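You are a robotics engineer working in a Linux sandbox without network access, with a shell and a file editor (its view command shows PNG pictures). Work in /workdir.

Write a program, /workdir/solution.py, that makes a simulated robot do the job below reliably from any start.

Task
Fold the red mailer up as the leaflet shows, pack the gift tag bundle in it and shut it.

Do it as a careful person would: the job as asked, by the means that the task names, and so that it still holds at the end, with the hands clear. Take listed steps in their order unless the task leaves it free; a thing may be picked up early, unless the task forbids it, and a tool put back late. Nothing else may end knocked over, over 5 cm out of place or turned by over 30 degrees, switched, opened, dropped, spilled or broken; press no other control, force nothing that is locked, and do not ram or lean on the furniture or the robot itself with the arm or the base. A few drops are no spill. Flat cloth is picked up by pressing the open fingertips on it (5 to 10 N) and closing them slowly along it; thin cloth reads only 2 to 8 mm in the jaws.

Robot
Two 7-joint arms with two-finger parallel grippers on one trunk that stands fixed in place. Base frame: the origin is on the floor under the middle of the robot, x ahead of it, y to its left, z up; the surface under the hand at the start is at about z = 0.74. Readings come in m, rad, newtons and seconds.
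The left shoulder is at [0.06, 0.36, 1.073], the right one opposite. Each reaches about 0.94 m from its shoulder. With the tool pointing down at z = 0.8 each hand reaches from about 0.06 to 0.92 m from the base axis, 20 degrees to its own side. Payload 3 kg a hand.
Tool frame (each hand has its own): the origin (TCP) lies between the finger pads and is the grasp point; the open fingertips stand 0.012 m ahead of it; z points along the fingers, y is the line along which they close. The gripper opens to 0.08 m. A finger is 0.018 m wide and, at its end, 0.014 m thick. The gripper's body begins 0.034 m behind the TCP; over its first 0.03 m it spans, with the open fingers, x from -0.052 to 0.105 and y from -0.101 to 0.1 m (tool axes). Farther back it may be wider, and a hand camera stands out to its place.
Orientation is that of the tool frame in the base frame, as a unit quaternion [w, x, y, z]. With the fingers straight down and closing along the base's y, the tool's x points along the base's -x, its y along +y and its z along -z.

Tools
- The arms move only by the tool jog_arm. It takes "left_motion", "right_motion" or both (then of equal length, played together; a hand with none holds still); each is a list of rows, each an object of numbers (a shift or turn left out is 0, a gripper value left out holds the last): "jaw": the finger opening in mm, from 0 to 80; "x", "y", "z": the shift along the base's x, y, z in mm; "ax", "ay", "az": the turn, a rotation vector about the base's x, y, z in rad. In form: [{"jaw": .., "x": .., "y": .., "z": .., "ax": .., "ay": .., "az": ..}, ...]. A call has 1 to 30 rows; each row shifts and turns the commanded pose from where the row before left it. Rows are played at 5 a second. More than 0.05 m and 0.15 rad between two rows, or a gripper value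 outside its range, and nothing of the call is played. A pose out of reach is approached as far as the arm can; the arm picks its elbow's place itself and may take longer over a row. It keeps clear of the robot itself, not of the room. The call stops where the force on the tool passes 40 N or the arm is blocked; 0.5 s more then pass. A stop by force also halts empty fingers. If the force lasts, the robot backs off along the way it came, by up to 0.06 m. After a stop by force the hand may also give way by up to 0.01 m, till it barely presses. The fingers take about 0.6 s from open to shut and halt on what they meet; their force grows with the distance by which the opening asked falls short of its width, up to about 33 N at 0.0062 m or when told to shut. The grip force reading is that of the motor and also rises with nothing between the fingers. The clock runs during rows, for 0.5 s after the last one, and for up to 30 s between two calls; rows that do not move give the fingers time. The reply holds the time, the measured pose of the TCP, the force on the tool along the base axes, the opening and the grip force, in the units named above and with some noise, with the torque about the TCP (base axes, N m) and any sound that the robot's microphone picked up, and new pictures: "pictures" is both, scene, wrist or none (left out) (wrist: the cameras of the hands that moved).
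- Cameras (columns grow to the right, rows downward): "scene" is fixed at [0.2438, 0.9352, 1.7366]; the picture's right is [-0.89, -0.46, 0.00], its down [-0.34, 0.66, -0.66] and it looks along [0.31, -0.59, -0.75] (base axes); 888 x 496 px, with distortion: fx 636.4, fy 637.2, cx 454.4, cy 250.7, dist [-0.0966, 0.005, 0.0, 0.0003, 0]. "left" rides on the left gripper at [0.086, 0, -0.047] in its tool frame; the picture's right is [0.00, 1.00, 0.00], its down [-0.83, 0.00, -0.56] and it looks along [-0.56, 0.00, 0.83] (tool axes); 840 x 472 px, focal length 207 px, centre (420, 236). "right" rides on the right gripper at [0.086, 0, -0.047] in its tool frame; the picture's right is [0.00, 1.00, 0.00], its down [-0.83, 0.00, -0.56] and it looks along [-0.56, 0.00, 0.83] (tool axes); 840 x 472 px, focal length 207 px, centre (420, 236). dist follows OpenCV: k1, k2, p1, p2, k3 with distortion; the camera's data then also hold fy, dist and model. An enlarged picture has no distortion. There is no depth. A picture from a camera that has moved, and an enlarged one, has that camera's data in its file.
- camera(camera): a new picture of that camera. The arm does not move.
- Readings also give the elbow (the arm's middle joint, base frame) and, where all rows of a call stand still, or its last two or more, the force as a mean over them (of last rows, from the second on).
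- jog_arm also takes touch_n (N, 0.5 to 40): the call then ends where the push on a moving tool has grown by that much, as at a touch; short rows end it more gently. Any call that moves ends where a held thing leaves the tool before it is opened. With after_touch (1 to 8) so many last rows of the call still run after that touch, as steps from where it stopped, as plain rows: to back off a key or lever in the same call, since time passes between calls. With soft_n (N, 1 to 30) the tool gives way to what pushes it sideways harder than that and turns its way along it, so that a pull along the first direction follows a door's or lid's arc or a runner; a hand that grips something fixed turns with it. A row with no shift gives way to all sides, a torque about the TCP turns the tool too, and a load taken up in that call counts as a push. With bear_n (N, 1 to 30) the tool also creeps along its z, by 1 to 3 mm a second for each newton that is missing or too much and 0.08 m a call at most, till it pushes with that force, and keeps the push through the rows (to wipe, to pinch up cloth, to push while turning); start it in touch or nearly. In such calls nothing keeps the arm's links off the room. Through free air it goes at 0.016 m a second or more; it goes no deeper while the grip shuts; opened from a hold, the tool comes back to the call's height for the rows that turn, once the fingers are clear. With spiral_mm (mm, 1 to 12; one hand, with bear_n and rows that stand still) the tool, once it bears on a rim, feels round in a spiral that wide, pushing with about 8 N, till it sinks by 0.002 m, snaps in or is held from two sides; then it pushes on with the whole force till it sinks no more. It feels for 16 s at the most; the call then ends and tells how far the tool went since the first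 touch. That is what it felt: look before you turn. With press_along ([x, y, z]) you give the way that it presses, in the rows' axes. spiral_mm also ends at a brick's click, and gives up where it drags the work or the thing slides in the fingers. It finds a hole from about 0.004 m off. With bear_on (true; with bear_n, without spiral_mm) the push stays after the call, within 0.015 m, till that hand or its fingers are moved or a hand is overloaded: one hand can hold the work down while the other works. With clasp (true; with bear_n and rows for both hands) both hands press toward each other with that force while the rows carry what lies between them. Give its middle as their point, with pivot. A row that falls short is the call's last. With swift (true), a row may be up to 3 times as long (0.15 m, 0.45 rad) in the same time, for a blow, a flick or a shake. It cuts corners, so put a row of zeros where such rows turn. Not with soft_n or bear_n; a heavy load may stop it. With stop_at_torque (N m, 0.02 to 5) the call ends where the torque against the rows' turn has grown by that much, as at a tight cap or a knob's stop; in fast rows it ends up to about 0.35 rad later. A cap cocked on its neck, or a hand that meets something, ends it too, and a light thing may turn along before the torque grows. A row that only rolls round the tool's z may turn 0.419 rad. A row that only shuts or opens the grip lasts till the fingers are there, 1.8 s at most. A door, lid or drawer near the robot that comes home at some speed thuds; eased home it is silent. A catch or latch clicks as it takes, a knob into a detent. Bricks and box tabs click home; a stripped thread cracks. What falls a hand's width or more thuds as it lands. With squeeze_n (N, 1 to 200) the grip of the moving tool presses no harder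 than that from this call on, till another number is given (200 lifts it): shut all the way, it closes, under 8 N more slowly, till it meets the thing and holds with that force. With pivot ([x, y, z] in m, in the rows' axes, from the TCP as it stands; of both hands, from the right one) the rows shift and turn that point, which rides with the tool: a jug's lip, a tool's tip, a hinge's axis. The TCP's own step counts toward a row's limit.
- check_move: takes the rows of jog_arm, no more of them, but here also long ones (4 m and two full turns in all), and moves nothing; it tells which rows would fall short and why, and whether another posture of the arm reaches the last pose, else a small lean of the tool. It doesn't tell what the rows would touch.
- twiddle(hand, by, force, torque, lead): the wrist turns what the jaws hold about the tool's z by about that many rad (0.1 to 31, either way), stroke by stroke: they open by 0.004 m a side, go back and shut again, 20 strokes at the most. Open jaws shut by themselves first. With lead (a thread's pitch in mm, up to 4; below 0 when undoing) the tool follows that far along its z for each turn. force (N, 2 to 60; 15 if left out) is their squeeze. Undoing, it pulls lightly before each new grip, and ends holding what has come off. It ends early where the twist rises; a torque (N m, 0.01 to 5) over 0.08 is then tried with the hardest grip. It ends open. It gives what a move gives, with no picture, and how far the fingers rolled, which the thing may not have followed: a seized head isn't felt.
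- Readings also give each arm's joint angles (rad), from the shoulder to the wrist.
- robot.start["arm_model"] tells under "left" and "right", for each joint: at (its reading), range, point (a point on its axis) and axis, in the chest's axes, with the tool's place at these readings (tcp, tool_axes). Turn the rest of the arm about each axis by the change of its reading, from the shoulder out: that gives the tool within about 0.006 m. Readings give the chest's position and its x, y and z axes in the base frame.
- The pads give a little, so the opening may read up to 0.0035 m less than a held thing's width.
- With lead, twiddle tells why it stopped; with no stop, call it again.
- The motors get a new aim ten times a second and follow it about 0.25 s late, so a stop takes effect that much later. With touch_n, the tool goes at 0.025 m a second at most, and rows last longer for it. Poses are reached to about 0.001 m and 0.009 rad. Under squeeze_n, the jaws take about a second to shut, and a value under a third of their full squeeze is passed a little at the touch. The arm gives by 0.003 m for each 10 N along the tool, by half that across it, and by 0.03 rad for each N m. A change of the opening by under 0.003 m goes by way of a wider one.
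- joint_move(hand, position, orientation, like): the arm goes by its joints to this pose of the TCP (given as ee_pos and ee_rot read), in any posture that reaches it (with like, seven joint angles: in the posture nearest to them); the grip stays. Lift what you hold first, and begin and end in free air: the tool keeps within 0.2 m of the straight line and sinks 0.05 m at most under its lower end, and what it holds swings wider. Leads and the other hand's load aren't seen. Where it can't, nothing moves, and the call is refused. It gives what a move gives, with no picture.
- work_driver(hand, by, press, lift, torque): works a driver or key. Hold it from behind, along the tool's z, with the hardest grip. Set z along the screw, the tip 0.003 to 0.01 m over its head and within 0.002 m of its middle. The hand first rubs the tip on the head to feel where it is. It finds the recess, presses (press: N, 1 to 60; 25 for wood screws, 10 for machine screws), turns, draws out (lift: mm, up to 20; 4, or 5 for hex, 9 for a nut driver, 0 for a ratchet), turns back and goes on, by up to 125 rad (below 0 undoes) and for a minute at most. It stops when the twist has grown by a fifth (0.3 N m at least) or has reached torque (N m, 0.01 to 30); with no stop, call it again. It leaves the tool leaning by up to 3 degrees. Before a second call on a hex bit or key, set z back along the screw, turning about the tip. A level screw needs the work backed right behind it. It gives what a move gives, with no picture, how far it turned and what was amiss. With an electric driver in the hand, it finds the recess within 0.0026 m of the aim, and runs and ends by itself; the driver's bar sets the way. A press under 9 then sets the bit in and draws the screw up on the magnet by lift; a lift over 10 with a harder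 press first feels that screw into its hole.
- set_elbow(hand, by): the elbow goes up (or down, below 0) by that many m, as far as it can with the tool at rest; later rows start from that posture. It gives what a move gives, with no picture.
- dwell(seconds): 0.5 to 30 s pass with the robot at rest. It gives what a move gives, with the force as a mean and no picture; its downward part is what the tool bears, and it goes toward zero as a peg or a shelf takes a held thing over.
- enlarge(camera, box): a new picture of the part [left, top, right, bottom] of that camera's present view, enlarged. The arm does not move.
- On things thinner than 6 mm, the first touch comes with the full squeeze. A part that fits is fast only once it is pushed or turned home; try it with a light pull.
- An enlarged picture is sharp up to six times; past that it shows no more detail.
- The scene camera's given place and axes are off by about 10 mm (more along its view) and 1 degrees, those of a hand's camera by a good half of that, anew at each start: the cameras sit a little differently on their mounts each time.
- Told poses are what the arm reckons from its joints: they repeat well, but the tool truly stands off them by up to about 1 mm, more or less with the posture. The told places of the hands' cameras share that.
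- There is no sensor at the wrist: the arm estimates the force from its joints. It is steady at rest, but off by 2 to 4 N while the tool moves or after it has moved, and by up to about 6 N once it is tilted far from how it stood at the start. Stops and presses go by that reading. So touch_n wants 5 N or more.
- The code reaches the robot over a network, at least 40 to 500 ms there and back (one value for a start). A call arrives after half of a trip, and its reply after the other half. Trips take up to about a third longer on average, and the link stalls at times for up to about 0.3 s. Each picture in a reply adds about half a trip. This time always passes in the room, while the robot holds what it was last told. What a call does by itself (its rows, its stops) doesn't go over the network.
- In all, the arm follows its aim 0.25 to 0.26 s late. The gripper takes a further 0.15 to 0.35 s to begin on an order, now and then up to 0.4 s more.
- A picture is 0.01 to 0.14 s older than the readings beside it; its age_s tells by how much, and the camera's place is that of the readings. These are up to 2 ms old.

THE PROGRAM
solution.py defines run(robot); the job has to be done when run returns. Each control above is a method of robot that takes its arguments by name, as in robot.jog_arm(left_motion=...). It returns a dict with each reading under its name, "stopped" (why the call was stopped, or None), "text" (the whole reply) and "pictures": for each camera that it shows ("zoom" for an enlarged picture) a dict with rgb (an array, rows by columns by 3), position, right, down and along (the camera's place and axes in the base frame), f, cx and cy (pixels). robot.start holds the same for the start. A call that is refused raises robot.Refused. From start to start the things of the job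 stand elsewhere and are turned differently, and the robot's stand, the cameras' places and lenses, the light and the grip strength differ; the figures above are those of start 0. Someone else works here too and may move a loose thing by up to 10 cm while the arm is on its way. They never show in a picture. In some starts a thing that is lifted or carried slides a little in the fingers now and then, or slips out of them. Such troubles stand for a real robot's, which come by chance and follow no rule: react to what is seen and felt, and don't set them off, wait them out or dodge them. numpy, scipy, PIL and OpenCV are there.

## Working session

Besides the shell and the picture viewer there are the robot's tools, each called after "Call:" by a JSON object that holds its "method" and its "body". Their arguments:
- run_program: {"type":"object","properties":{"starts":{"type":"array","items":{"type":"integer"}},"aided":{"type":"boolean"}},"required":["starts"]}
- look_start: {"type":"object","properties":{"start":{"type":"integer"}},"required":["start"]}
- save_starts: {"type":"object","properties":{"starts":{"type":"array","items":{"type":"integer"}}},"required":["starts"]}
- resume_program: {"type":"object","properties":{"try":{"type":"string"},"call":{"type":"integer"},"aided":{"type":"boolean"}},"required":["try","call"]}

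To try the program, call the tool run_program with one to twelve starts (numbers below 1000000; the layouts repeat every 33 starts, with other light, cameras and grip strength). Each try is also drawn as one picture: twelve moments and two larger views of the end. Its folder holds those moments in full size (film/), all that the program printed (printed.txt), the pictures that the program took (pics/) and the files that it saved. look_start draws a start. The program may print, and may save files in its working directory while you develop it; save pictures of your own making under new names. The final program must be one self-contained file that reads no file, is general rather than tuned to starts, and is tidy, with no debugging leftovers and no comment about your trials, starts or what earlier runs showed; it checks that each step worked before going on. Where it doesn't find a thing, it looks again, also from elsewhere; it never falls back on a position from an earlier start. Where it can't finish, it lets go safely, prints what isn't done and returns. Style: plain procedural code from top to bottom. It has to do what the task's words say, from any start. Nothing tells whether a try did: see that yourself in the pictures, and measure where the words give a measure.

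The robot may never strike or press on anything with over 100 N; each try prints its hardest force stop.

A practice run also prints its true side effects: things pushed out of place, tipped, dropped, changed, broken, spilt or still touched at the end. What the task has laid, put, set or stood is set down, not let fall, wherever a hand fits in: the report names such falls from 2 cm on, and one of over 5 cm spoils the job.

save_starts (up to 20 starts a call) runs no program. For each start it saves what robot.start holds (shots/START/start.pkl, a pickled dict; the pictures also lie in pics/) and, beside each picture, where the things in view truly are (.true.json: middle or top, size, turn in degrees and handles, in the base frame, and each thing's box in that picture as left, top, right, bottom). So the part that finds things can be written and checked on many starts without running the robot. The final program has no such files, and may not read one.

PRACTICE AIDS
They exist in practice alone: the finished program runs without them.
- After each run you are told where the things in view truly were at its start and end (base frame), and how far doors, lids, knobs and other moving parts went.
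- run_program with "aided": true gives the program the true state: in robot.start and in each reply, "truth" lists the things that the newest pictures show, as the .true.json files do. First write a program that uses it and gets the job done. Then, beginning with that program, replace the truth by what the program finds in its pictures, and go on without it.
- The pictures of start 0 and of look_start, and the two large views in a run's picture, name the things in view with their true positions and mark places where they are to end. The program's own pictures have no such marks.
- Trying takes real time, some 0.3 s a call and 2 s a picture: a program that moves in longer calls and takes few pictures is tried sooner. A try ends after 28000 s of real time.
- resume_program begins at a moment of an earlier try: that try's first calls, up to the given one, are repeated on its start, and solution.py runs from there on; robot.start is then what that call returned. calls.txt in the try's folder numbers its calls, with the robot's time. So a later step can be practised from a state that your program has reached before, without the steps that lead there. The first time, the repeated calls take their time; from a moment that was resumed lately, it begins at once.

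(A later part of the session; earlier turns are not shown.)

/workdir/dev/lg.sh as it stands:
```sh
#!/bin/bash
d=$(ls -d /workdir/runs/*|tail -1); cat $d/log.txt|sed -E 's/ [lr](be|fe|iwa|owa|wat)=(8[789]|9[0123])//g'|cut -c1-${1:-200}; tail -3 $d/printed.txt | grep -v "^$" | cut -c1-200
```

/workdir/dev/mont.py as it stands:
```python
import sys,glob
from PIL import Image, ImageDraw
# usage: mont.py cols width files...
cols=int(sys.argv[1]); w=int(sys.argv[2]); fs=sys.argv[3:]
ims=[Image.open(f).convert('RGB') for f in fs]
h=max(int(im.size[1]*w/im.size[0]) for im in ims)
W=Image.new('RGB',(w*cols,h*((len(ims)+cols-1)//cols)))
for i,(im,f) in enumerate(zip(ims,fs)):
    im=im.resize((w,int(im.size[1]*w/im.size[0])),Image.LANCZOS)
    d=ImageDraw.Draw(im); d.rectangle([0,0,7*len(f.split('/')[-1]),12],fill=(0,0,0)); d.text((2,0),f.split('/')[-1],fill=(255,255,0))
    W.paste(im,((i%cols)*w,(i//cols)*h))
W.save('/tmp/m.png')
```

```bash
cd /workdir; dev/lg.sh; d=$(ls -d runs/*|tail -1); python dev/mont.py 3 480 $d/0*.png
```

```text
true box [638.0 72.0 -90.0] 
pinched #235 t=400 L[-22.2 -53.7 28.7] f[-1 -1 1] w1.8 | bwa=86 fwa=90 l=-4 [0.0 0.0 1.0] y0 t0
behind #237 t=406 L[-21.9 -53.9 28.6] f[-2 -0 1] w1.8 R[109.7 128.5 102.2] f[2 -1 -2] | bwa=86 fwa=90 [0.0 0.0 1.0] y0 t0
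  wing 60 #238 t=409 L[-21.9 -54.0 28.6] f[-2 -1 1] w1.8 R[94.4 71.8 102.2] f[2 0 -2] | fwa=90 l=12 rlwi=68 [1.0 -0.0 2.0] y0 t1
  wing 100 #239 t=410 L[-22.2 -53.8 28.5] f[-3 -1 1] w1.8 R[75.0 68.5 102.2] f[5 -0 -3] | fwa=90 l=8 rlwi=109 [0.0 0.0 2.0] y0 t1
  wing 140 #240 t=412 L[-21.9 -53.9 28.5] f[-2 1 2] w1.8 R[57.5 78.0 102.7] f[3 -3 -3] | bwa=87 fwa=90 l=-4 rlwi=135 [0.0 0.0 1.0] y0 t0
  squeeze #241 t=413 L[-22.0 -53.9 28.4] f[-2 0 2] w1.8 R[55.1 65.6 102.7] f[3 -1 -2] | bwa=87 fwa=90 l=-6 rlwi=138 [0.0 0.0 1.0] y0 t0
  squeeze #242 t=414 L[-21.9 -53.9 28.4] f[-2 0 1] w1.8 R[55.1 59.4 102.6] f[2 -1 -1] | bwa=87 fwa=90 l=-8 rlwi=142 [0.0 0.0 1.0] y0 t0
  squeeze #243 t=415 L[-21.8 -54.0 28.4] f[-1 0 1] w1.8 R[54.8 57.9 102.9] f[2 -1 -2] | bwa=87 fwa=90 l=-3 rlwi=159 [-0.0 -1.0 1.0] y0 t0
  squeeze #244 t=417 L[-22.0 -53.8 28.5] f[-1 1 2] w1.8 R[55.2 55.1 102.4] f[3 -3 -2] w4.6 | bwa=87 fwa=90 l=2 rlwi=172 [1.0 -0.0 1.0] y0 t0
  open #246 t=420 L[-21.8 -54.0 28.4] f[-1 0 0] w1.8 R[59.5 54.9 102.3] f[1 -3 -1] | fwa=90 l=-1 rlwi=108 [0.0 0.0 1.0] y0 t0
  off #247 t=422 L[-21.9 -54.0 28.4] f[-3 -1 0] w1.8 R[164.8 39.6 102.6] f[2 -1 -2] | bwa=87 fwa=90 rlwi=96 [0.0 0.0 1.0] y0 t0
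pinched #256 t=437 L[-407.3 -137.7 229.9] f[-1 1 1] R[21.3 -54.9 29.3] f[1 2 -1] w1.8 | bwa=87 fwa=90 rlwi=96 [1.0 -2.0 1.0] y0 t0
behind #258 t=443 L[-109.3 128.4 101.5] f[-2 1 -1] R[21.6 -55.0 29.3] f[0 0 -2] w1.8 | bwa=87 fwa=90 rlwi=96 [1.0 -2.0 1.0] y0 t0
  wing 60 #259 t=446 L[-93.2 71.9 101.8] f[-5 2 -3] R[21.6 -55.1 29.4] f[2 -0 -1] w1.8 | bwa=87 fwa=91 l=11 llwi=67 rlwi=96 [1.0 -1.0 3.0] y0 t1
  wing 100 #260 t=447 L[-74.8 68.7 102.0] f[-4 -0 0] R[22.2 -55.2 29.5] f[3 1 -0] w1.8 | bwa=87 fwa=91 l=9 llwi=108 [2.0 -1.0 2.0] y0 t1
  wing 140 #261 t=449 L[-57.2 77.9 101.3] f[-3 -1 0] R[21.8 -55.4 29.4] f[3 1 0] w1.8 | bwa=87 fwa=91 l=-5 llwi=136 [1.0 -2.0 1.0] y0 t0
  squeeze #262 t=450 L[-54.0 65.9 102.0] f[-2 0 0] R[21.9 -55.3 29.4] f[0 1 -0] w1.8 | bwa=87 fwa=90 l=-8 llwi=138 [1.0 -2.0 1.0] y0 t0
  squeeze #263 t=451 L[-54.2 59.7 102.0] f[-2 -0 -1] R[21.9 -55.3 29.4] f[1 1 -1] w1.8 | bwa=87 fwa=90 l=-8 llwi=144 [1.0 -2.0 1.0] y0 t0
  squeeze #264 t=452 L[-54.4 56.8 102.1] f[-3 0 0] R[21.9 -55.5 29.4] f[1 1 -1] w1.8 | bwa=87 fwa=90 l=-3 llwi=159 [1.0 -2.0 1.0] y0 t0
  squeeze #265 t=454 L[-54.6 54.9 102.4] f[-3 -2 -1] w4.2 R[22.2 -54.8 29.4] f[2 3 -0] w1.8 | bwa=87 fwa=90 l=2 llwi=172 [1.0 -1.0 1.0] y0 t0
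  open #267 t=457 L[-59.2 54.5 102.0] f[0 -1 -1] R[21.9 -55.6 29.2] f[0 0 0] w1.8 | bwa=86 fwa=90 llwi=115 [1.0 -2.0 1.0] y0 t0
  off #268 t=460 L[-164.5 39.6 101.9] f[0 1 1] R[22.1 -55.5 29.2] f[1 1 -0] w1.8 | bwa=86 fwa=90 llwi=98 rlwi=96 [1.0 -2.0 1.0] y0 t0
true box [560.3 39.2 -0.0] off [0.3 -0.8 -0.0]
end #277 t=478 L[-61.6 440.3 229.7] f[-1 2 -0] R[-61.2 -361.0 229.8] f[1 -0 -2] | fwa=90 llwi=98 [-0.3 -0.2 1.0] y0 t0
ready #280 t=485 L[-1.2 79.9 81.4] f[-0 1 1] R[0.3 -62.0 36.9] f[-0 -2 -1] | bwa=86 fwa=90 llwi=98 rlwi=96 [-0.3 -0.2 1.0] y0 t0
  lid 80 #281 t=487 L[-1.4 52.9 82.0] f[1 5 2] R[0.6 -62.8 36.9] f[-1 -3 -3] | bwa=89 fwa=90 l=14 llwi=98 rlwi=96 [-0.3 -1.2 1.0] y0 t0
  lid 65 #282 t=488 L[-0.9 43.9 79.9] f[0 5 2] R[0.7 -62.8 37.0] f[-0 -3 -3] | bwa=92 fwa=90 l=22 llwi=98 rlwi=96 [-0.3 -1.2 1.0] y0 t0
  lid 50 #283 t=489 L[-1.0 36.0 75.6] f[2 3 4] R[0.7 -62.8 37.1] f[-1 -2 -2] | bwa=92 fwa=90 l=36 llwi=98 rlwi=96 [-0.3 -1.2 1.0] y0 t0
  lid 38 #284 t=490 L[-1.3 30.2 69.6] f[-1 4 3] R[0.5 -62.6 37.1] f[-1 -2 -3] | bwa=92 fwa=90 l=50 llwi=98 rlwi=96 [-0.3 -1.2 1.0] y0 t0
  lid 25 #286 t=493 L[-1.0 26.8 64.9] f[-3 4 7] R[0.6 -142.6 76.5] f[-1 -2 -3] | bwa=92 fwa=90 l=61 llwi=98 rlwi=96 [-0.3 -2.2 1.0] y0 t0
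  lid 12 #287 t=494 L[-0.7 24.1 57.1] f[-0 1 6] R[0.6 -142.3 76.6] f[1 -2 -1] | bwa=92 fwa=90 l=86 llwi=98 rlwi=96 [-0.3 -3.2 1.0] y0 t0
  lid 0 #288 t=495 L[-0.8 24.0 55.7] f[-4 4 19] R[0.3 -142.3 76.8] f[1 -2 -2] | bwa=92 fwa=90 l=88 llwi=98 rlwi=96 [-0.3 -3.2 1.0] y0 t0
take over #290 t=497 L[-0.7 24.0 55.7] f[-4 3 20] R[0.2 -82.7 55.3] f[1 -2 0] | bwa=92 fwa=90 l=88 llwi=98 rlwi=96 tf=5 [-0.3 -3.2 1.0] y0 t0
anchor #292 t=500 L[-1.9 52.4 50.3] f[0 -2 14] R[-0.1 -83.0 54.7] f[0 -1 -0] | bwa=92 fwa=90 l=88 llwi=98 rlwi=96 tf=6 [-0.3 -3.2 1.0] y0 t0
  flap #293 t=502 L[-1.9 52.4 50.3] f[-0 -2 14] R[0.5 -79.6 40.4] f[-0 -0 4] | bwa=92 fwa=91 l=88 llwi=98 rlwi=96 tf=31 [-0.3 -3.2 1.0] y0 t0
  flap #294 t=503 L[-1.9 52.5 50.3] f[-0 -1 14] R[0.6 -76.0 36.0] f[-2 -7 3] | bwa=92 fwa=92 l=87 llwi=98 rlwi=96 tf=49 [-0.3 -3.2 1.0] y0 t0
  flap #295 t=504 L[-1.7 54.1 50.4] f[-1 2 14] R[1.2 -72.0 36.6] f[-1 -11 0] | bwa=92 fwa=92 l=87 llwi=98 rlwi=96 tf=59 [0.7 -2.2 2.0] y0 t1
  flap #296 t=506 L[-1.7 54.4 50.3] f[-2 4 14] R[1.0 -64.4 46.0] f[-0 -5 -1] | bwa=92 fwa=92 l=80 llwi=98 rlwi=96 tf=86 [0.7 -2.2 2.0] y0 t1
  flap #297 t=507 L[-1.7 54.7 50.2] f[-1 6 14] R[0.9 -62.1 55.0] f[1 -6 -1] | bwa=92 fwa=92 l=76 llwi=98 rlwi=96 tf=92 [0.7 -1.2 2.0] y0 t2
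  flap #298 t=508 L[-1.6 55.7 50.0] f[-2 7 15] R[1.0 -59.4 63.9] f[-1 -8 -1] | bwa=92 fwa=92 l=71 llwi=98 rlwi=96 tf=95 [0.7 -1.2 3.0] y0 t2
  flap #299 t=509 L[-1.7 58.3 50.2] f[-3 12 15] R[1.2 -54.8 70.9] f[-1 -10 -1] | bwa=92 fwa=92 l=70 llwi=98 rlwi=96 tf=96 [0.7 -1.2 6.0] y0 t5
  flap #300 t=511 L[-0.8 57.2 50.0] f[1 10 14] R[2.3 -56.8 64.5] f[-3 -19 7] | bwa=92 fwa=92 l=70 llwi=98 rlwi=96 tf=96 [1.7 0.8 2.0] y1 t2
  flap #301 t=512 L[-0.6 57.6 50.0] f[0 10 17] R[2.5 -58.8 53.6] f[-1 -15 4] | bwa=92 fwa=92 l=74 llwi=98 rlwi=96 tf=93 [1.7 2.8 1.0] y1 t0
released #303 t=515 L[-1.0 56.2 50.4] f[2 7 17] R[-0.0 -37.0 105.6] f[-0 -2 0] | bwa=92 fwa=92 l=67 llwi=98 rlwi=96 tf=54 [1.7 0.8 1.0] y0 t0
  press #304 t=518 L[-1.0 55.7 50.1] f[2 5 16] R[0.2 -37.6 70.9] f[1 -1 -0] | bwa=92 fwa=92 l=79 llwi=98 rlwi=96 tf=54 [1.7 0.8 1.0] y0 t0
  press #305 t=519 L[-1.1 55.7 50.2] f[1 6 16] R[0.0 -37.4 60.5] f[1 -1 0] | bwa=92 fwa=92 l=85 llwi=98 rlwi=96 tf=54 [1.7 0.8 1.0] y0 t0
  press #306 t=520 L[-1.1 55.7 50.4] f[1 6 16] R[-0.1 -37.6 55.7] f[0 -1 2] | bwa=92 fwa=92 l=87 llwi=98 rlwi=96 tf=51 [1.7 0.8 1.0] y0 t0
  press #307 t=521 L[-1.1 55.7 50.4] f[2 6 16] R[0.0 -37.7 55.3] f[-2 -3 8] | bwa=92 fwa=92 l=88 llwi=98 rlwi=96 tf=44 [1.7 0.8 1.0] y0 t0
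done #309 t=532 L[-3.7 52.8 139.7] f[0 1 1] R[-0.4 -37.3 138.5] f[-1 -0 0] | bwa=92 fwa=92 l=54 llwi=97 rlwi=96 tf=43 [0.7 -0.2 1.0] y1 t0
true box [561.0 39.3 0.9] off [0.7 0.1 0.9]
end #313 t=544 L[-53.6 441.9 229.5] f[-0 0 -0] | fwa=92 l=54 llwi=97 tf=43 [0.0 -0.3 1.0] y0 t0
```

```bash
cd /workdir; ls; cat src/a_core.py; cat src/c_steps.py
```

```text
dev
pics
runs
shots
solution.py
src
start0
"""Fold a roll-end mailer, pack the gift tag bundle in it and shut it.

Lengths are in mm and angles in degrees; heights count from the mat.  A pose on the mat is
(x, y, yaw).  Mailer axes: u runs along the front wall, v from the front wall to the lid.
"""
import cv2
import numpy as np
from scipy.optimize import least_squares
from scipy.spatial.transform import Rotation

MAT = 740.0                      # height of the mat in the base frame
HANDS = ('left', 'right')
SHOULDER = {'left': (60, 360), 'right': (60, -360)}
NOSE = (-9, 0, 12)               # fingertip edge away from the hand camera (tool frame)
HEEL = (9, 0, 12)                # fingertip edge on the camera's side
TIP = (0, 0, 12)
TCP = (0, 0, 0)

aim = {}                         # commanded (position, rotation) of each hand
now = {}                         # newest readings
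heard = []                       # sounds picked up since the list was last cleared


class Unfinished(Exception):
    """A step did not work out; the text says what is not done."""


# ---------------------------------------------------------------- moving

def turn(axis, degrees):
    return Rotation.from_euler(axis, degrees, degrees=True).as_matrix()


def wrap(degrees):
    return (degrees + 180) % 360 - 180


def place(pose, point):
    """A point given in the axes of a pose on the mat, in the base frame."""
    return np.array([pose[0], pose[1], MAT]) + turn('z', pose[2]) @ np.array(point, float)


def way(pose, point, az, lean=0, roll=0, spot=TIP, jaw=None):
    """Waypoint that puts a spot of the tool on a point.

    The fingers point down with the camera toward az; lean tips the wrist toward the
    camera, roll tips it toward the tool's y.
    """
    rot = turn('z', pose[2] + az) @ turn('y', lean) @ turn('x', roll) @ np.diag([1.0, -1, -1])
    return place(pose, point) - rot @ np.array(spot, float), rot, jaw


def measured(hand):
    w, x, y, z = now[hand + '_ee_rot']
    return np.array(now[hand + '_ee_pos']) * 1000, Rotation.from_quat([x, y, z, w]).as_matrix()


def rows_between(start, end, count):
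    shift = (end[0] - start[0]) / count
    spin = Rotation.from_matrix(end[1] @ start[1].T).as_rotvec() / count
    row = dict(zip(('x', 'y', 'z', 'ax', 'ay', 'az'), map(float, [*shift, *spin])))
    if end[2] is not None:
        row['jaw'] = float(end[2])
    return [row] * count


def move(robot, ways, step=45, spin=0.14, **options):
    """Run one or both hands through their waypoints; False if the move was cut short."""
    paths = {hand: [aim[hand], *points] for hand, points in ways.items()}
    rows = {hand: [] for hand in ways}
    for i in range(1, min(map(len, paths.values()))):
        size = max(max(np.linalg.norm(path[i][0] - path[i - 1][0]) / step,
                       Rotation.from_matrix(path[i][1] @ path[i - 1][1].T).magnitude() / spin)
                   for path in paths.values())
        for hand, path in paths.items():
            rows[hand] += rows_between(path[i - 1], path[i], max(1, int(np.ceil(size - 1e-6))))
    for first in range(0, min(map(len, rows.values())), 30):
        now.update(robot.jog_arm(**{hand + '_motion': rows[hand][first:first + 30] for hand in ways}, **options))
        check_reply(ways) #dev
        heard.extend(word.strip() for line in now['text'].splitlines() if line.startswith('heard:') for word in line[6:].split(','))
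        if now['stopped']:
            aim.update({hand: measured(hand) for hand in HANDS})
            return False
    for hand, path in paths.items():
        aim[hand] = path[-1][:2]
        if np.linalg.norm(measured(hand)[0] - aim[hand][0]) > 15:
            log('SHORT', hand, measured(hand)[0] - aim[hand][0]) #dev
            aim[hand] = measured(hand)
            return False
    return True


def shifted(hand, shift, jaw=None):
    return aim[hand][0] + shift, aim[hand][1], jaw


def raised(hand, height, jaw=None):
    """The hand's present pose, lifted until the TCP is at least that high."""
    return shifted(hand, [0, 0, max(0.0, MAT + height - aim[hand][0][2])], jaw)


def swing(hand, goal):
    """Waypoints to a goal that turn the hand through the side its last joint can reach."""
    middle = 100 if hand == 'left' else -100
    start = aim[hand]
    headings = [middle + wrap(np.degrees(np.arctan2(-rot[0, 1], rot[1, 1])) + 180 - middle) for rot in (start[1], goal[1])]
    tilts = [Rotation.from_matrix(turn('z', -az) @ rot) for az, rot in zip(headings, (start[1], goal[1]))]
    bend = (tilts[1] * tilts[0].inv()).as_rotvec()
    return [(start[0] + t * (goal[0] - start[0]),
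             turn('z', headings[0] + t * (headings[1] - headings[0])) @ (Rotation.from_rotvec(t * bend) * tilts[0]).as_matrix(),
             goal[2]) for t in (1 / 3, 2 / 3, 1)]



# ---------------------------------------------------------------- shifting the mailer

def travel(robot, goals, height=150):
    """Up, across and turned, to above a waypoint for each hand."""
    if any(aim[hand][0][2] < MAT + height - 1 for hand in goals):
        move(robot, {hand: [raised(hand, height)] for hand in goals})
    aim.update({hand: measured(hand) for hand in goals if np.linalg.norm(measured(hand)[0] - aim[hand][0]) > 1.5})
    return move(robot, {hand: swing(hand, (np.array([*goal[0][:2], max(goal[0][2], MAT + height)]), goal[1], goal[2]))
                        for hand, goal in goals.items()})


def park(robot, table, *hands):
    travel(robot, {hand: way((table['edge'] + 110, 80 + (400 if hand == 'left' else -400), 0), (0, 0, 230), 180, jaw=80)
                   for hand in hands}, 230)


def bear_down(hand, depth, ratio=0.3):
    """Waypoint that pushes down by depth, about 2 N for each mm, without skidding outward."""
    inward = np.array(SHOULDER[hand]) - aim[hand][0][:2]
    return shifted(hand, depth * np.array([*(ratio * inward / np.linalg.norm(inward)), -1]))


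def press(robot, hand, pose, point, az, lean, depth):
    """Set the open fingertips on the card and push on."""
    def at(z):
        return way(pose, (*point, z), az, lean, spot=HEEL, jaw=80)
    travel(robot, {hand: at(0)})
    move(robot, {hand: [at(40), at(10)]})
    move(robot, {hand: [at(4), at(1)]}, step=4)
    return move(robot, {hand: [bear_down(hand, depth)]}, step=3)


def lift_off(robot, *hands, height=150):
    move(robot, {hand: [shifted(hand, [0, 0, 4]), shifted(hand, [0, 0, 12]), raised(hand, height)] for hand in hands})


def slide_blank(robot, box, goal, table):
    """One stroke toward a goal pose, with the flat blank caged between two fingertips.

    The tips sit just over the mat in opposite corners between an ear and a side wall.
    """
    need = wrap(goal[2] - box[2])
    strokes = []
    for su, sv in ((1, 1), (1, -1), (-1, 1), (-1, -1)):
        bearing = wrap(box[2] + np.degrees(np.arctan2(sv * 66, su * 146)) - 90)
        if abs(bearing) <= 72:
            twist = np.clip(need, -70 - bearing, 70 - bearing)
            strokes.append((round(abs(need - twist)), abs(bearing), twist, su, sv))
    short, _, twist, su, sv = min(strokes)
    level = dict.fromkeys(HANDS, 0.0)

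    def tips(pose, gap, z=0):
        cos, sin = abs(np.cos(np.radians(pose[2]))), abs(np.sin(np.radians(pose[2])))
        u, v = 133.5 + gap + 9 * cos + 13.5 * sin, 51.5 + gap + 9 * sin + 13.5 * cos
        return {hand: way(pose, (side * su * u, side * sv * v, level[hand] + z), 180 - pose[2], jaw=0)
                for hand, side in zip(HANDS, (1, -1))}

    def run_through(stations, **options):
        return move(robot, {hand: [station[hand] for station in stations] for hand in HANDS}, **options)

    def heights():
        return np.array([measured(hand)[0][2] - 12 - MAT for hand in HANDS])

    def hover(pose, gap):
        if not run_through([tips(pose, gap, 0)], step=6):
            return False
        for hand, height in zip(HANDS, heights() - floor):
            level[hand] += 0.7 - height + 0.3 * (height < 0.15)
        log('  hover', heights() - floor, f1(level.values())) #dev
        return True
    travel(robot, tips(box, 12))
    run_through([tips(box, 12, 30), tips(box, 12, 8)])
    run_through([tips(box, 12, 2), tips(box, 12, -1.5)], step=3)
    say('touch', box) #dev
    floor = heights()
    level.update(zip(HANDS, floor + 1.5))
    middle = np.array([table['edge'] + 160, goal[1], box[2] + twist / 2])
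    end = np.array([*(middle if short else goal)[:2], box[2] + twist])
    course = [np.array(box), middle, np.array([*middle[:2], end[2]]), end] if abs(twist) > 10 else [np.array(box), end]
    stations = [(box, gap) for gap in (12, 9, 5, 1.5)]
    for start, stop in zip(course, course[1:]):
        count = int((np.linalg.norm((stop - start)[:2]) + 2.8 * abs(stop[2] - start[2])) // 30) + 1
        stations += [(pose, 1.5) for pose in np.linspace(start, stop, count + 1)[1:]]
    for pose, gap in stations:
        if max(floor) > 1.5 or not hover(pose, gap):
            break
        box = tuple(pose)
    say('slid', box) #dev
    run_through([tips(box, 3, 3), tips(box, 8, 10)])
    lift_off(robot, *HANDS)
    return box


def pinch_front_wall(robot, hand, box, u, az, lean=0, height=37):
    def at(z, jaw, v=-54):
        return way(box, (u, v, z), az, lean, spot=TCP, jaw=jaw)
    travel(robot, {hand: at(0, 50, -75)})
    move(robot, {hand: [at(90, 50, -62), at(height, 50, -60)]}, step=25)
    move(robot, {hand: [at(height, 25), at(height, 12), at(height, 0)]})
    say('pinched', box) #dev
    return now[hand + '_grip_force'] > 10 and now[hand + '_width'] < 0.004


def carry(robot, box, stations):
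    """Slide the mailer through poses by its front wall."""
    pinch_front_wall(robot, 'right', box, 35, 0)
    poses = [np.array(box, float)]
    for station in stations:
        twist = wrap(station[2] - poses[-1][2])
        poses += list(np.linspace(poses[-1], (*station[:2], poses[-1][2] + twist), int(abs(twist) // 20) + 2)[1:])
    move(robot, {'right': [way(pose, (35, -54, 38), 0, spot=TCP) for pose in poses]}, step=20)
    say('carried', stations[-1]) #dev
    move(robot, {'right': [shifted('right', [0, 0, -1], 20), shifted('right', [0, 0, -1], 30), shifted('right', [0, 0, -1], 30)]})
    lift_off(robot, 'right')


# ---------------------------------------------------------------- folding

def raise_front_wall(robot, box):
    """The wall overhangs the table: hook it from below and bend it well past upright."""
    def at(v, z, lean=18):
        return way(box, (30, v, z), -90, lean, spot=NOSE, jaw=0)

    def on(angle, radius):
        return at(-53.5 - radius * np.cos(np.radians(angle)), 0.8 + radius * np.sin(np.radians(angle)), 18 + max(0, angle - 60) / 15)
    press(robot, 'left', box, (-25, 20), 90, 24, 7)
    say('hold', box) #dev
    travel(robot, {'right': at(-118, 0)}, 100)
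    move(robot, {'right': [at(-118, -24), at(-106, -24)]}, step=25)
    say('under') #dev
    for part in ([at(-101, -24), at(-96, -8)], [at(-91, 8)], [at(-86, 19)], [on(55, 38), on(70, 38), on(90, 38)], [on(115, 38), on(140, 38)]): #dev
        move(robot, {'right': part}, step=6); say('lift') #dev
    for a in (150, 156, 162):
        move(robot, {'right': [on(a, 38)]}, step=3); say('crease %d' % a) #dev
    now.update(robot.dwell(seconds=13)); say('dwell') #dev
    move(robot, {'right': [on(140, 38), on(120, 38), on(100, 39), on(80, 41), at(-85, 45), at(-110, 70)]}, step=12)
    say('released') #dev
    lift_off(robot, *HANDS)


def raise_back_wall(robot, box):
    """The lid overhangs the table: plough under it, climb down to the wall and bend that."""
    def at(v, z, lean, az=90):
        return way(box, (-42, v, z), az - 10 * np.clip((v - 100) / 130, 0, 1), lean, spot=NOSE, jaw=0)

    def on(angle, radius, lean, az=90, hinge=53.5):
        return at(hinge + radius * np.cos(np.radians(angle)), 0.8 + radius * np.sin(np.radians(angle)), lean, az)
    press(robot, 'right', box, (0, -16), -90, 24, 10)
    say('hold', box) #dev
    travel(robot, {'left': at(272, 0, 45)}, 100)
    move(robot, {'left': [at(272, 20, 45), at(272, -8, 45), at(258, -8, 45)]}, step=25)
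    move(robot, {'left': [at(250, -8, 45), at(246, 4, 45), at(244, 25, 45)]}, step=4)
    say('under') #dev
    need(move(robot, {'left': [*(on(a, 191 - a / 12, 45) for a in (15, 25, 35, 45, 55, 65)), on(75, 185, 48, 100), on(80, 184, 50, 110),
                          on(78, 115, 50, 110), at(84, 100, 32), at(88, 46, 32), on(65, 47, 39), on(80, 47, 38), on(100, 46, 37), on(124, 45, 36)]}, step=12), 'lift')
    say('lift') #dev

    def fence(v, z):
        return way(box, (0, v, z), -90, 24, spot=HEEL)
    move(robot, {'right': [shifted('right', [0, 0, 5]), fence(-22, 15), fence(-44, 44)]}, step=10); say('fence') #dev
    move(robot, {'left': [on(138, 44, 31, hinge=50)]}, step=6); say('bend') #dev
    move(robot, {'right': [fence(-50, 60), fence(-102, 60), fence(-102, 8), fence(-82, 6)]}, step=20); say('backstop') #dev
    for a in (150, 158):
        move(robot, {'left': [on(a, 44, 26, hinge=49)]}, step=3); say('crease %d' % a) #dev
    robot.dwell(seconds=15)
    move(robot, {'left': [on(140, 44, 30, hinge=49), on(120, 45, 33, hinge=49)]}, step=12); say('back') #dev
    move(robot, {'left': [on(100, 45, 36, hinge=49)]}, step=12); say('back') #dev
    move(robot, {'left': [on(80, 46, 38, hinge=49), at(95, 48, 38), at(140, 60, 38)]}, step=12)
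    say('released') #dev
    move(robot, {'right': [fence(-110, 12)]})
    lift_off(robot, *HANDS)


def mirrored(box, side, point, az, lean, spot=TIP, jaw=None, roll=0):
    """Waypoint for the mailer's right side (1) or, mirrored, for its left side (-1)."""
    return way(box, (side * point[0], *point[1:]), az if side > 0 else 180 - az, lean, side * roll, (spot[0], side * spot[1], spot[2]), jaw)


def hands_for(side):
    """The hand that works on a side of the mailer, and the one that holds."""
    return ('right', 'left') if side > 0 else ('left', 'right')


def hold_mailer(robot, box, side):
    return pinch_front_wall(robot, hands_for(side)[1], box, -59 * side, 90 + 90 * side, 33)


def let_go(robot, hand):
    move(robot, {hand: [shifted(hand, [0, 0, 0], 25)] * 3})
    move(robot, {hand: [shifted(hand, [0, 0, 40], 40)]})


def fold_ears(robot, box, side):
    hand = hands_for(side)[0]

    def front(u, v, z=26):
        return mirrored(box, side, (u, v, z + 4), 0, 30, spot=(-9, -40, 12), jaw=80)

    def back(u, v, az, lean=30, z=26):
        return mirrored(box, side, (u, v, z), az, lean, spot=(0, 47, 12), jaw=80)
    travel(robot, {hand: front(112, -95)}, 100)
    move(robot, {hand: [front(112, -95)]})
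    need(move(robot, {hand: [front(112, -62), front(108, -42), front(95, -30), front(80, -22), front(64, -25), front(54, -33), front(50, -41)]}, step=10), 'ear'); say('front ear') #dev
    move(robot, {hand: [front(54, -30), front(66, -20), front(95, -20), front(140, -20), back(165, 30, -45), back(165, 92, -45), back(120, 92, -45)]}, step=30); say('  off') #dev
    need(move(robot, {hand: [back(122, 70, -45), back(121, 50, -55), back(112, 32, -65), back(97, 21, -72, 26), back(80, 18, -76, 24), back(63, 24, -78, 22), back(57, 29, -78, 22)]}, step=10), 'ear'); say('back ear') #dev
    move(robot, {hand: [back(63, 22, -78, 22), back(80, 17, -76, 24), back(110, 17, -70, 26), back(150, 5, -60, 28), back(160, 0, -60, 28, 70)]}, step=20); say('  off') #dev


def roll_side_wall(robot, box, side):
    """Rock the mailer to start the side flap, swing that up, then over and into its slots."""
    hand, holder = hands_for(side)
    heard.clear()
    grip, crease = aim[holder], place(box, (85.85 * side, 0, 0.8))

    def rocked(angle):
        rot = turn('z', box[2]) @ turn('y', side * angle) @ turn('z', -box[2])
        return crease + rot @ (grip[0] - crease) - [0, 0, angle / 12], rot @ grip[1], None

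    def at(u, z, az=0, lean=30, jaw=0):
        return mirrored(box, side, (u, -12, z), az, lean, spot=(0, jaw / 2 + 7, 12), jaw=jaw)
    travel(robot, {hand: at(290, 18)}, 120)
    for part in ((7, 15, 25, 35, 45, 55, 62), (45, 30, 15, 2)): #dev
        need(move(robot, {holder: [rocked(a) for a in part]}, step=20), 'rock'); say('rock %d' % part[-1]) #dev
    move(robot, {holder: [(*grip, 12)] * 3}); move(robot, {holder: [(*grip, 0)] * 2}); say('regrip') #dev
    move(robot, {holder: [bear_down(holder, 3)]}, step=4)
    move(robot, {hand: [at(225, 18), at(195, 18)]}, step=30); say('under') #dev
    for part in ([at(178, 20)], [at(168, 38)], [at(154, 56)], [at(137, 71)], [at(118, 79, -15, 30, 20)], [at(97, 80, -25, 30, 46)], [at(81, 77, -35, 28, 46)], [at(66, 70, -55, 22, 46)], [at(55, 61, -75, 14, 46)],
                 [at(50, 54, -90, 5, 46)], [at(48, 42, -90, 5, 46)], [at(48, 34, -90, 5, 46)]): #dev
        need(move(robot, {hand: part}, step=8), 'side'); say('  side'); need(getattr(robot, 'dry', False) is True or part[0][0][2] < MAT + 75 or ang(hand + ' outer wall') > 30, 'flap') #dev
    snap(robot, 'over', at=(60 * side, 0, 30), half=60) #dev
    for jaw, z in ((35, 32), (35, 24), (32, 17), (27, 12), (20, 13), (13, 14), (0, 15)):
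        move(robot, {hand: [mirrored(box, side, (min(83.6, 88 - jaw / 2), -12, z), -90, 0, jaw=jaw)] * 2}, step=4); say('  hem') #dev
    move(robot, {holder: [bear_down(holder, -3)]})


def lock_side_wall(robot, box, side, first):
    """Press the ridge down with the palm, the wall between the pads, until both tabs click."""
    hand, holder = hands_for(side)

    def astride(z, jaw):
        return mirrored(box, side, (83.6, -12, z), -90, 0, jaw=jaw)

    def lid(u, v, z):
        return mirrored(box, -side, (u, v, z), 0, 40, jaw=80)

    def persist(points, **options):
        return move(robot, {hand: points}, **options) or move(robot, {hand: points}, **options)
    persist([astride(15, 10)] * 3); say('loose') #dev
    persist([astride(8, 10)], step=4)
    persist([bear_down(hand, 7)], step=3); say('down') #dev
    persist([shifted(hand, [0, 0, 0], 0)] * 3, squeeze_n=10); say('light') #dev
    if first:
        let_go(robot, holder)
        move(robot, {holder: [lid(90, -40, 120), lid(70, 0, 225), lid(55, 105, 225), lid(55, 105, 172)]})
        move(robot, {holder: [lid(55, 14, 172)]}, step=15); say('pull') #dev
    for _ in range(6):
        if heard.count('click') >= 2 or now[hand + '_wrist_force'][2] > 31:
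            break
        persist([bear_down(hand, 2.5)], step=3); say('down') #dev
    if first:
        move(robot, {holder: [lid(55, 60, 172), lid(55, 60, 230)]})
    else:
        let_go(robot, holder)
    persist([astride(8, 24)] * 3, squeeze_n=200)
    persist([astride(100, 30)]); say('up') #dev
    return heard.count('click') >= 2


def fold_wing(robot, box, side):
    """Swing a lid wing round with one fingertip, then squeeze it flat so that it stays square."""
    hand = hands_for(side)[0]

    def at(u, v, z=102, jaw=80):
        return mirrored(box, side, (u, v, z), 0, 62, spot=(0, jaw / 2, 12), jaw=jaw)

    def on(angle):
        return at(80 + 29 * np.cos(np.radians(angle)), 57 - 29 * np.sin(np.radians(angle)))
    travel(robot, {hand: at(165, 88, 170)})
    move(robot, {hand: [at(165, 88), at(110, 88)]}, step=25); say('behind') #dev
    for part in ((0, 20, 40, 60), (80, 100), (120, 140)): #dev
        need(move(robot, {hand: [on(a) for a in part]}, step=7), 'wing'); say('  wing %d' % part[-1]) #dev
    for v, jaw in ((41, 50), (46, 28), (51, 13), (56, 0)): #dev
        move(robot, {hand: [at(55, v, jaw=jaw)] * 3}); say('  squeeze') #dev
    move(robot, {hand: [at(55, 56, jaw=0)] * 5})
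    move(robot, {hand: [at(55, 42, jaw=30)] * 2 + [at(60, 20, jaw=70)] * 2}); say('  open') #dev
    move(robot, {hand: [at(80, 2), at(115, 0), at(165, 0)]}, step=14); say('  off') #dev


def move_bundle(robot, bundle, route, floor):
    """Take the bundle across its width and set it down on a pose, its length along the yaw."""
    def at(where, z, jaw=None):
        return way(where, (0, 0, z), 180, 4, jaw=jaw)
    source = (*bundle[:2], wrap(2 * bundle[2]) / 2)
    travel(robot, {'right': at(source, 0, 80)})
    move(robot, {'right': [at(source, 50), at(source, 9)]}, step=20)
    move(robot, {'right': [at(source, 9, 55)] * 2 + [at(source, 9, 0)] * 2}, squeeze_n=15); say('gripped') #dev
    for pose in route:
        travel(robot, {'right': at(pose, 0)}, 105); say('over') #dev
    move(robot, {'right': [at(pose, floor + 25)]}, step=25)
    move(robot, {'right': [at(pose, floor + 8.5)]}, step=6); say('down') #dev
    move(robot, {'right': [at(pose, floor + 8.5, 66)] * 3}, squeeze_n=200)
    move(robot, {'right': [at(pose, 120)]}); say('left') #dev


def shut_lid(robot, box):
    """Lower the lid, bend the tuck flap over the front wall, lift it in behind that and press."""
    def front(v, z, lean=30):
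        return way(box, (0, v, z), -90, lean, spot=NOSE, jaw=80)

    def back(v, z, lean=26, spot=NOSE):
        return way(box, (0, v, z), 90, lean, spot=spot, jaw=80)

    def on(angle, radius=37):
        return back(53.5 - radius * np.cos(np.radians(angle)), 51.6 + radius * np.sin(np.radians(angle)), 26 + angle / 4.5)
    travel(robot, {'left': back(110, 0, 47), 'right': front(-100, 0, 40)})
    move(robot, {'left': [back(110, 88, 47), back(75, 88, 47)], 'right': [front(-75, 42, 40), front(-56, 42, 40)]}, step=20); say('ready') #dev
    for part in ((95, 80), (65,), (50,), (38,)): #dev
        need(move(robot, {'left': [on(a) for a in part]}, step=5), 'lid'); say('  lid %d' % part[-1]) #dev
    move(robot, {'right': [front(-135, 42, 40), front(-135, 80)]})
    for part in ((25,), (12,), (0,)): #dev
        need(move(robot, {'left': [on(a) for a in part]}, step=5), 'lid'); say('  lid %d' % part[-1]) #dev
    snap(robot, 'down', at=(0, 0, 50), half=70) #dev
    move(robot, {'right': [front(-76, 90), front(-76, 58)]}, step=20); say('take over') #dev
    move(robot, {'left': [shifted('left', [0, 0, 12]), back(53.5, 62, spot=TIP), back(53.5, 52, spot=TIP)]}, step=10)
    move(robot, {'left': [bear_down('left', 9)]}, step=3); say('anchor') #dev
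    for part in ([front(-76, 50), front(-72, 42)], [front(-66, 38)], [front(-59, 41)], [front(-55, 50)], [front(-52, 59)], [front(-48, 68)], [front(-42, 75)], [front(-40, 66)], [front(-44, 56)]): #dev
        need(move(robot, {'right': part}, step=4), 'flap'); say('  flap') #dev
    snap(robot, 'tucked', cam='right', at=(0, -53, 55), half=150) #dev
    move(robot, {'right': [front(-62, 60), front(-62, 110), front(-30, 110)]}, step=20); say('released') #dev
    for z in (70, 60, 54, 50): #dev
        move(robot, {'right': [way(box, (0, -38, z), -90, 10, jaw=80)]}, step=5); say('  press') #dev
    now.update(robot.dwell(seconds=8))
    lift_off(robot, *HANDS); say('done') #dev
```

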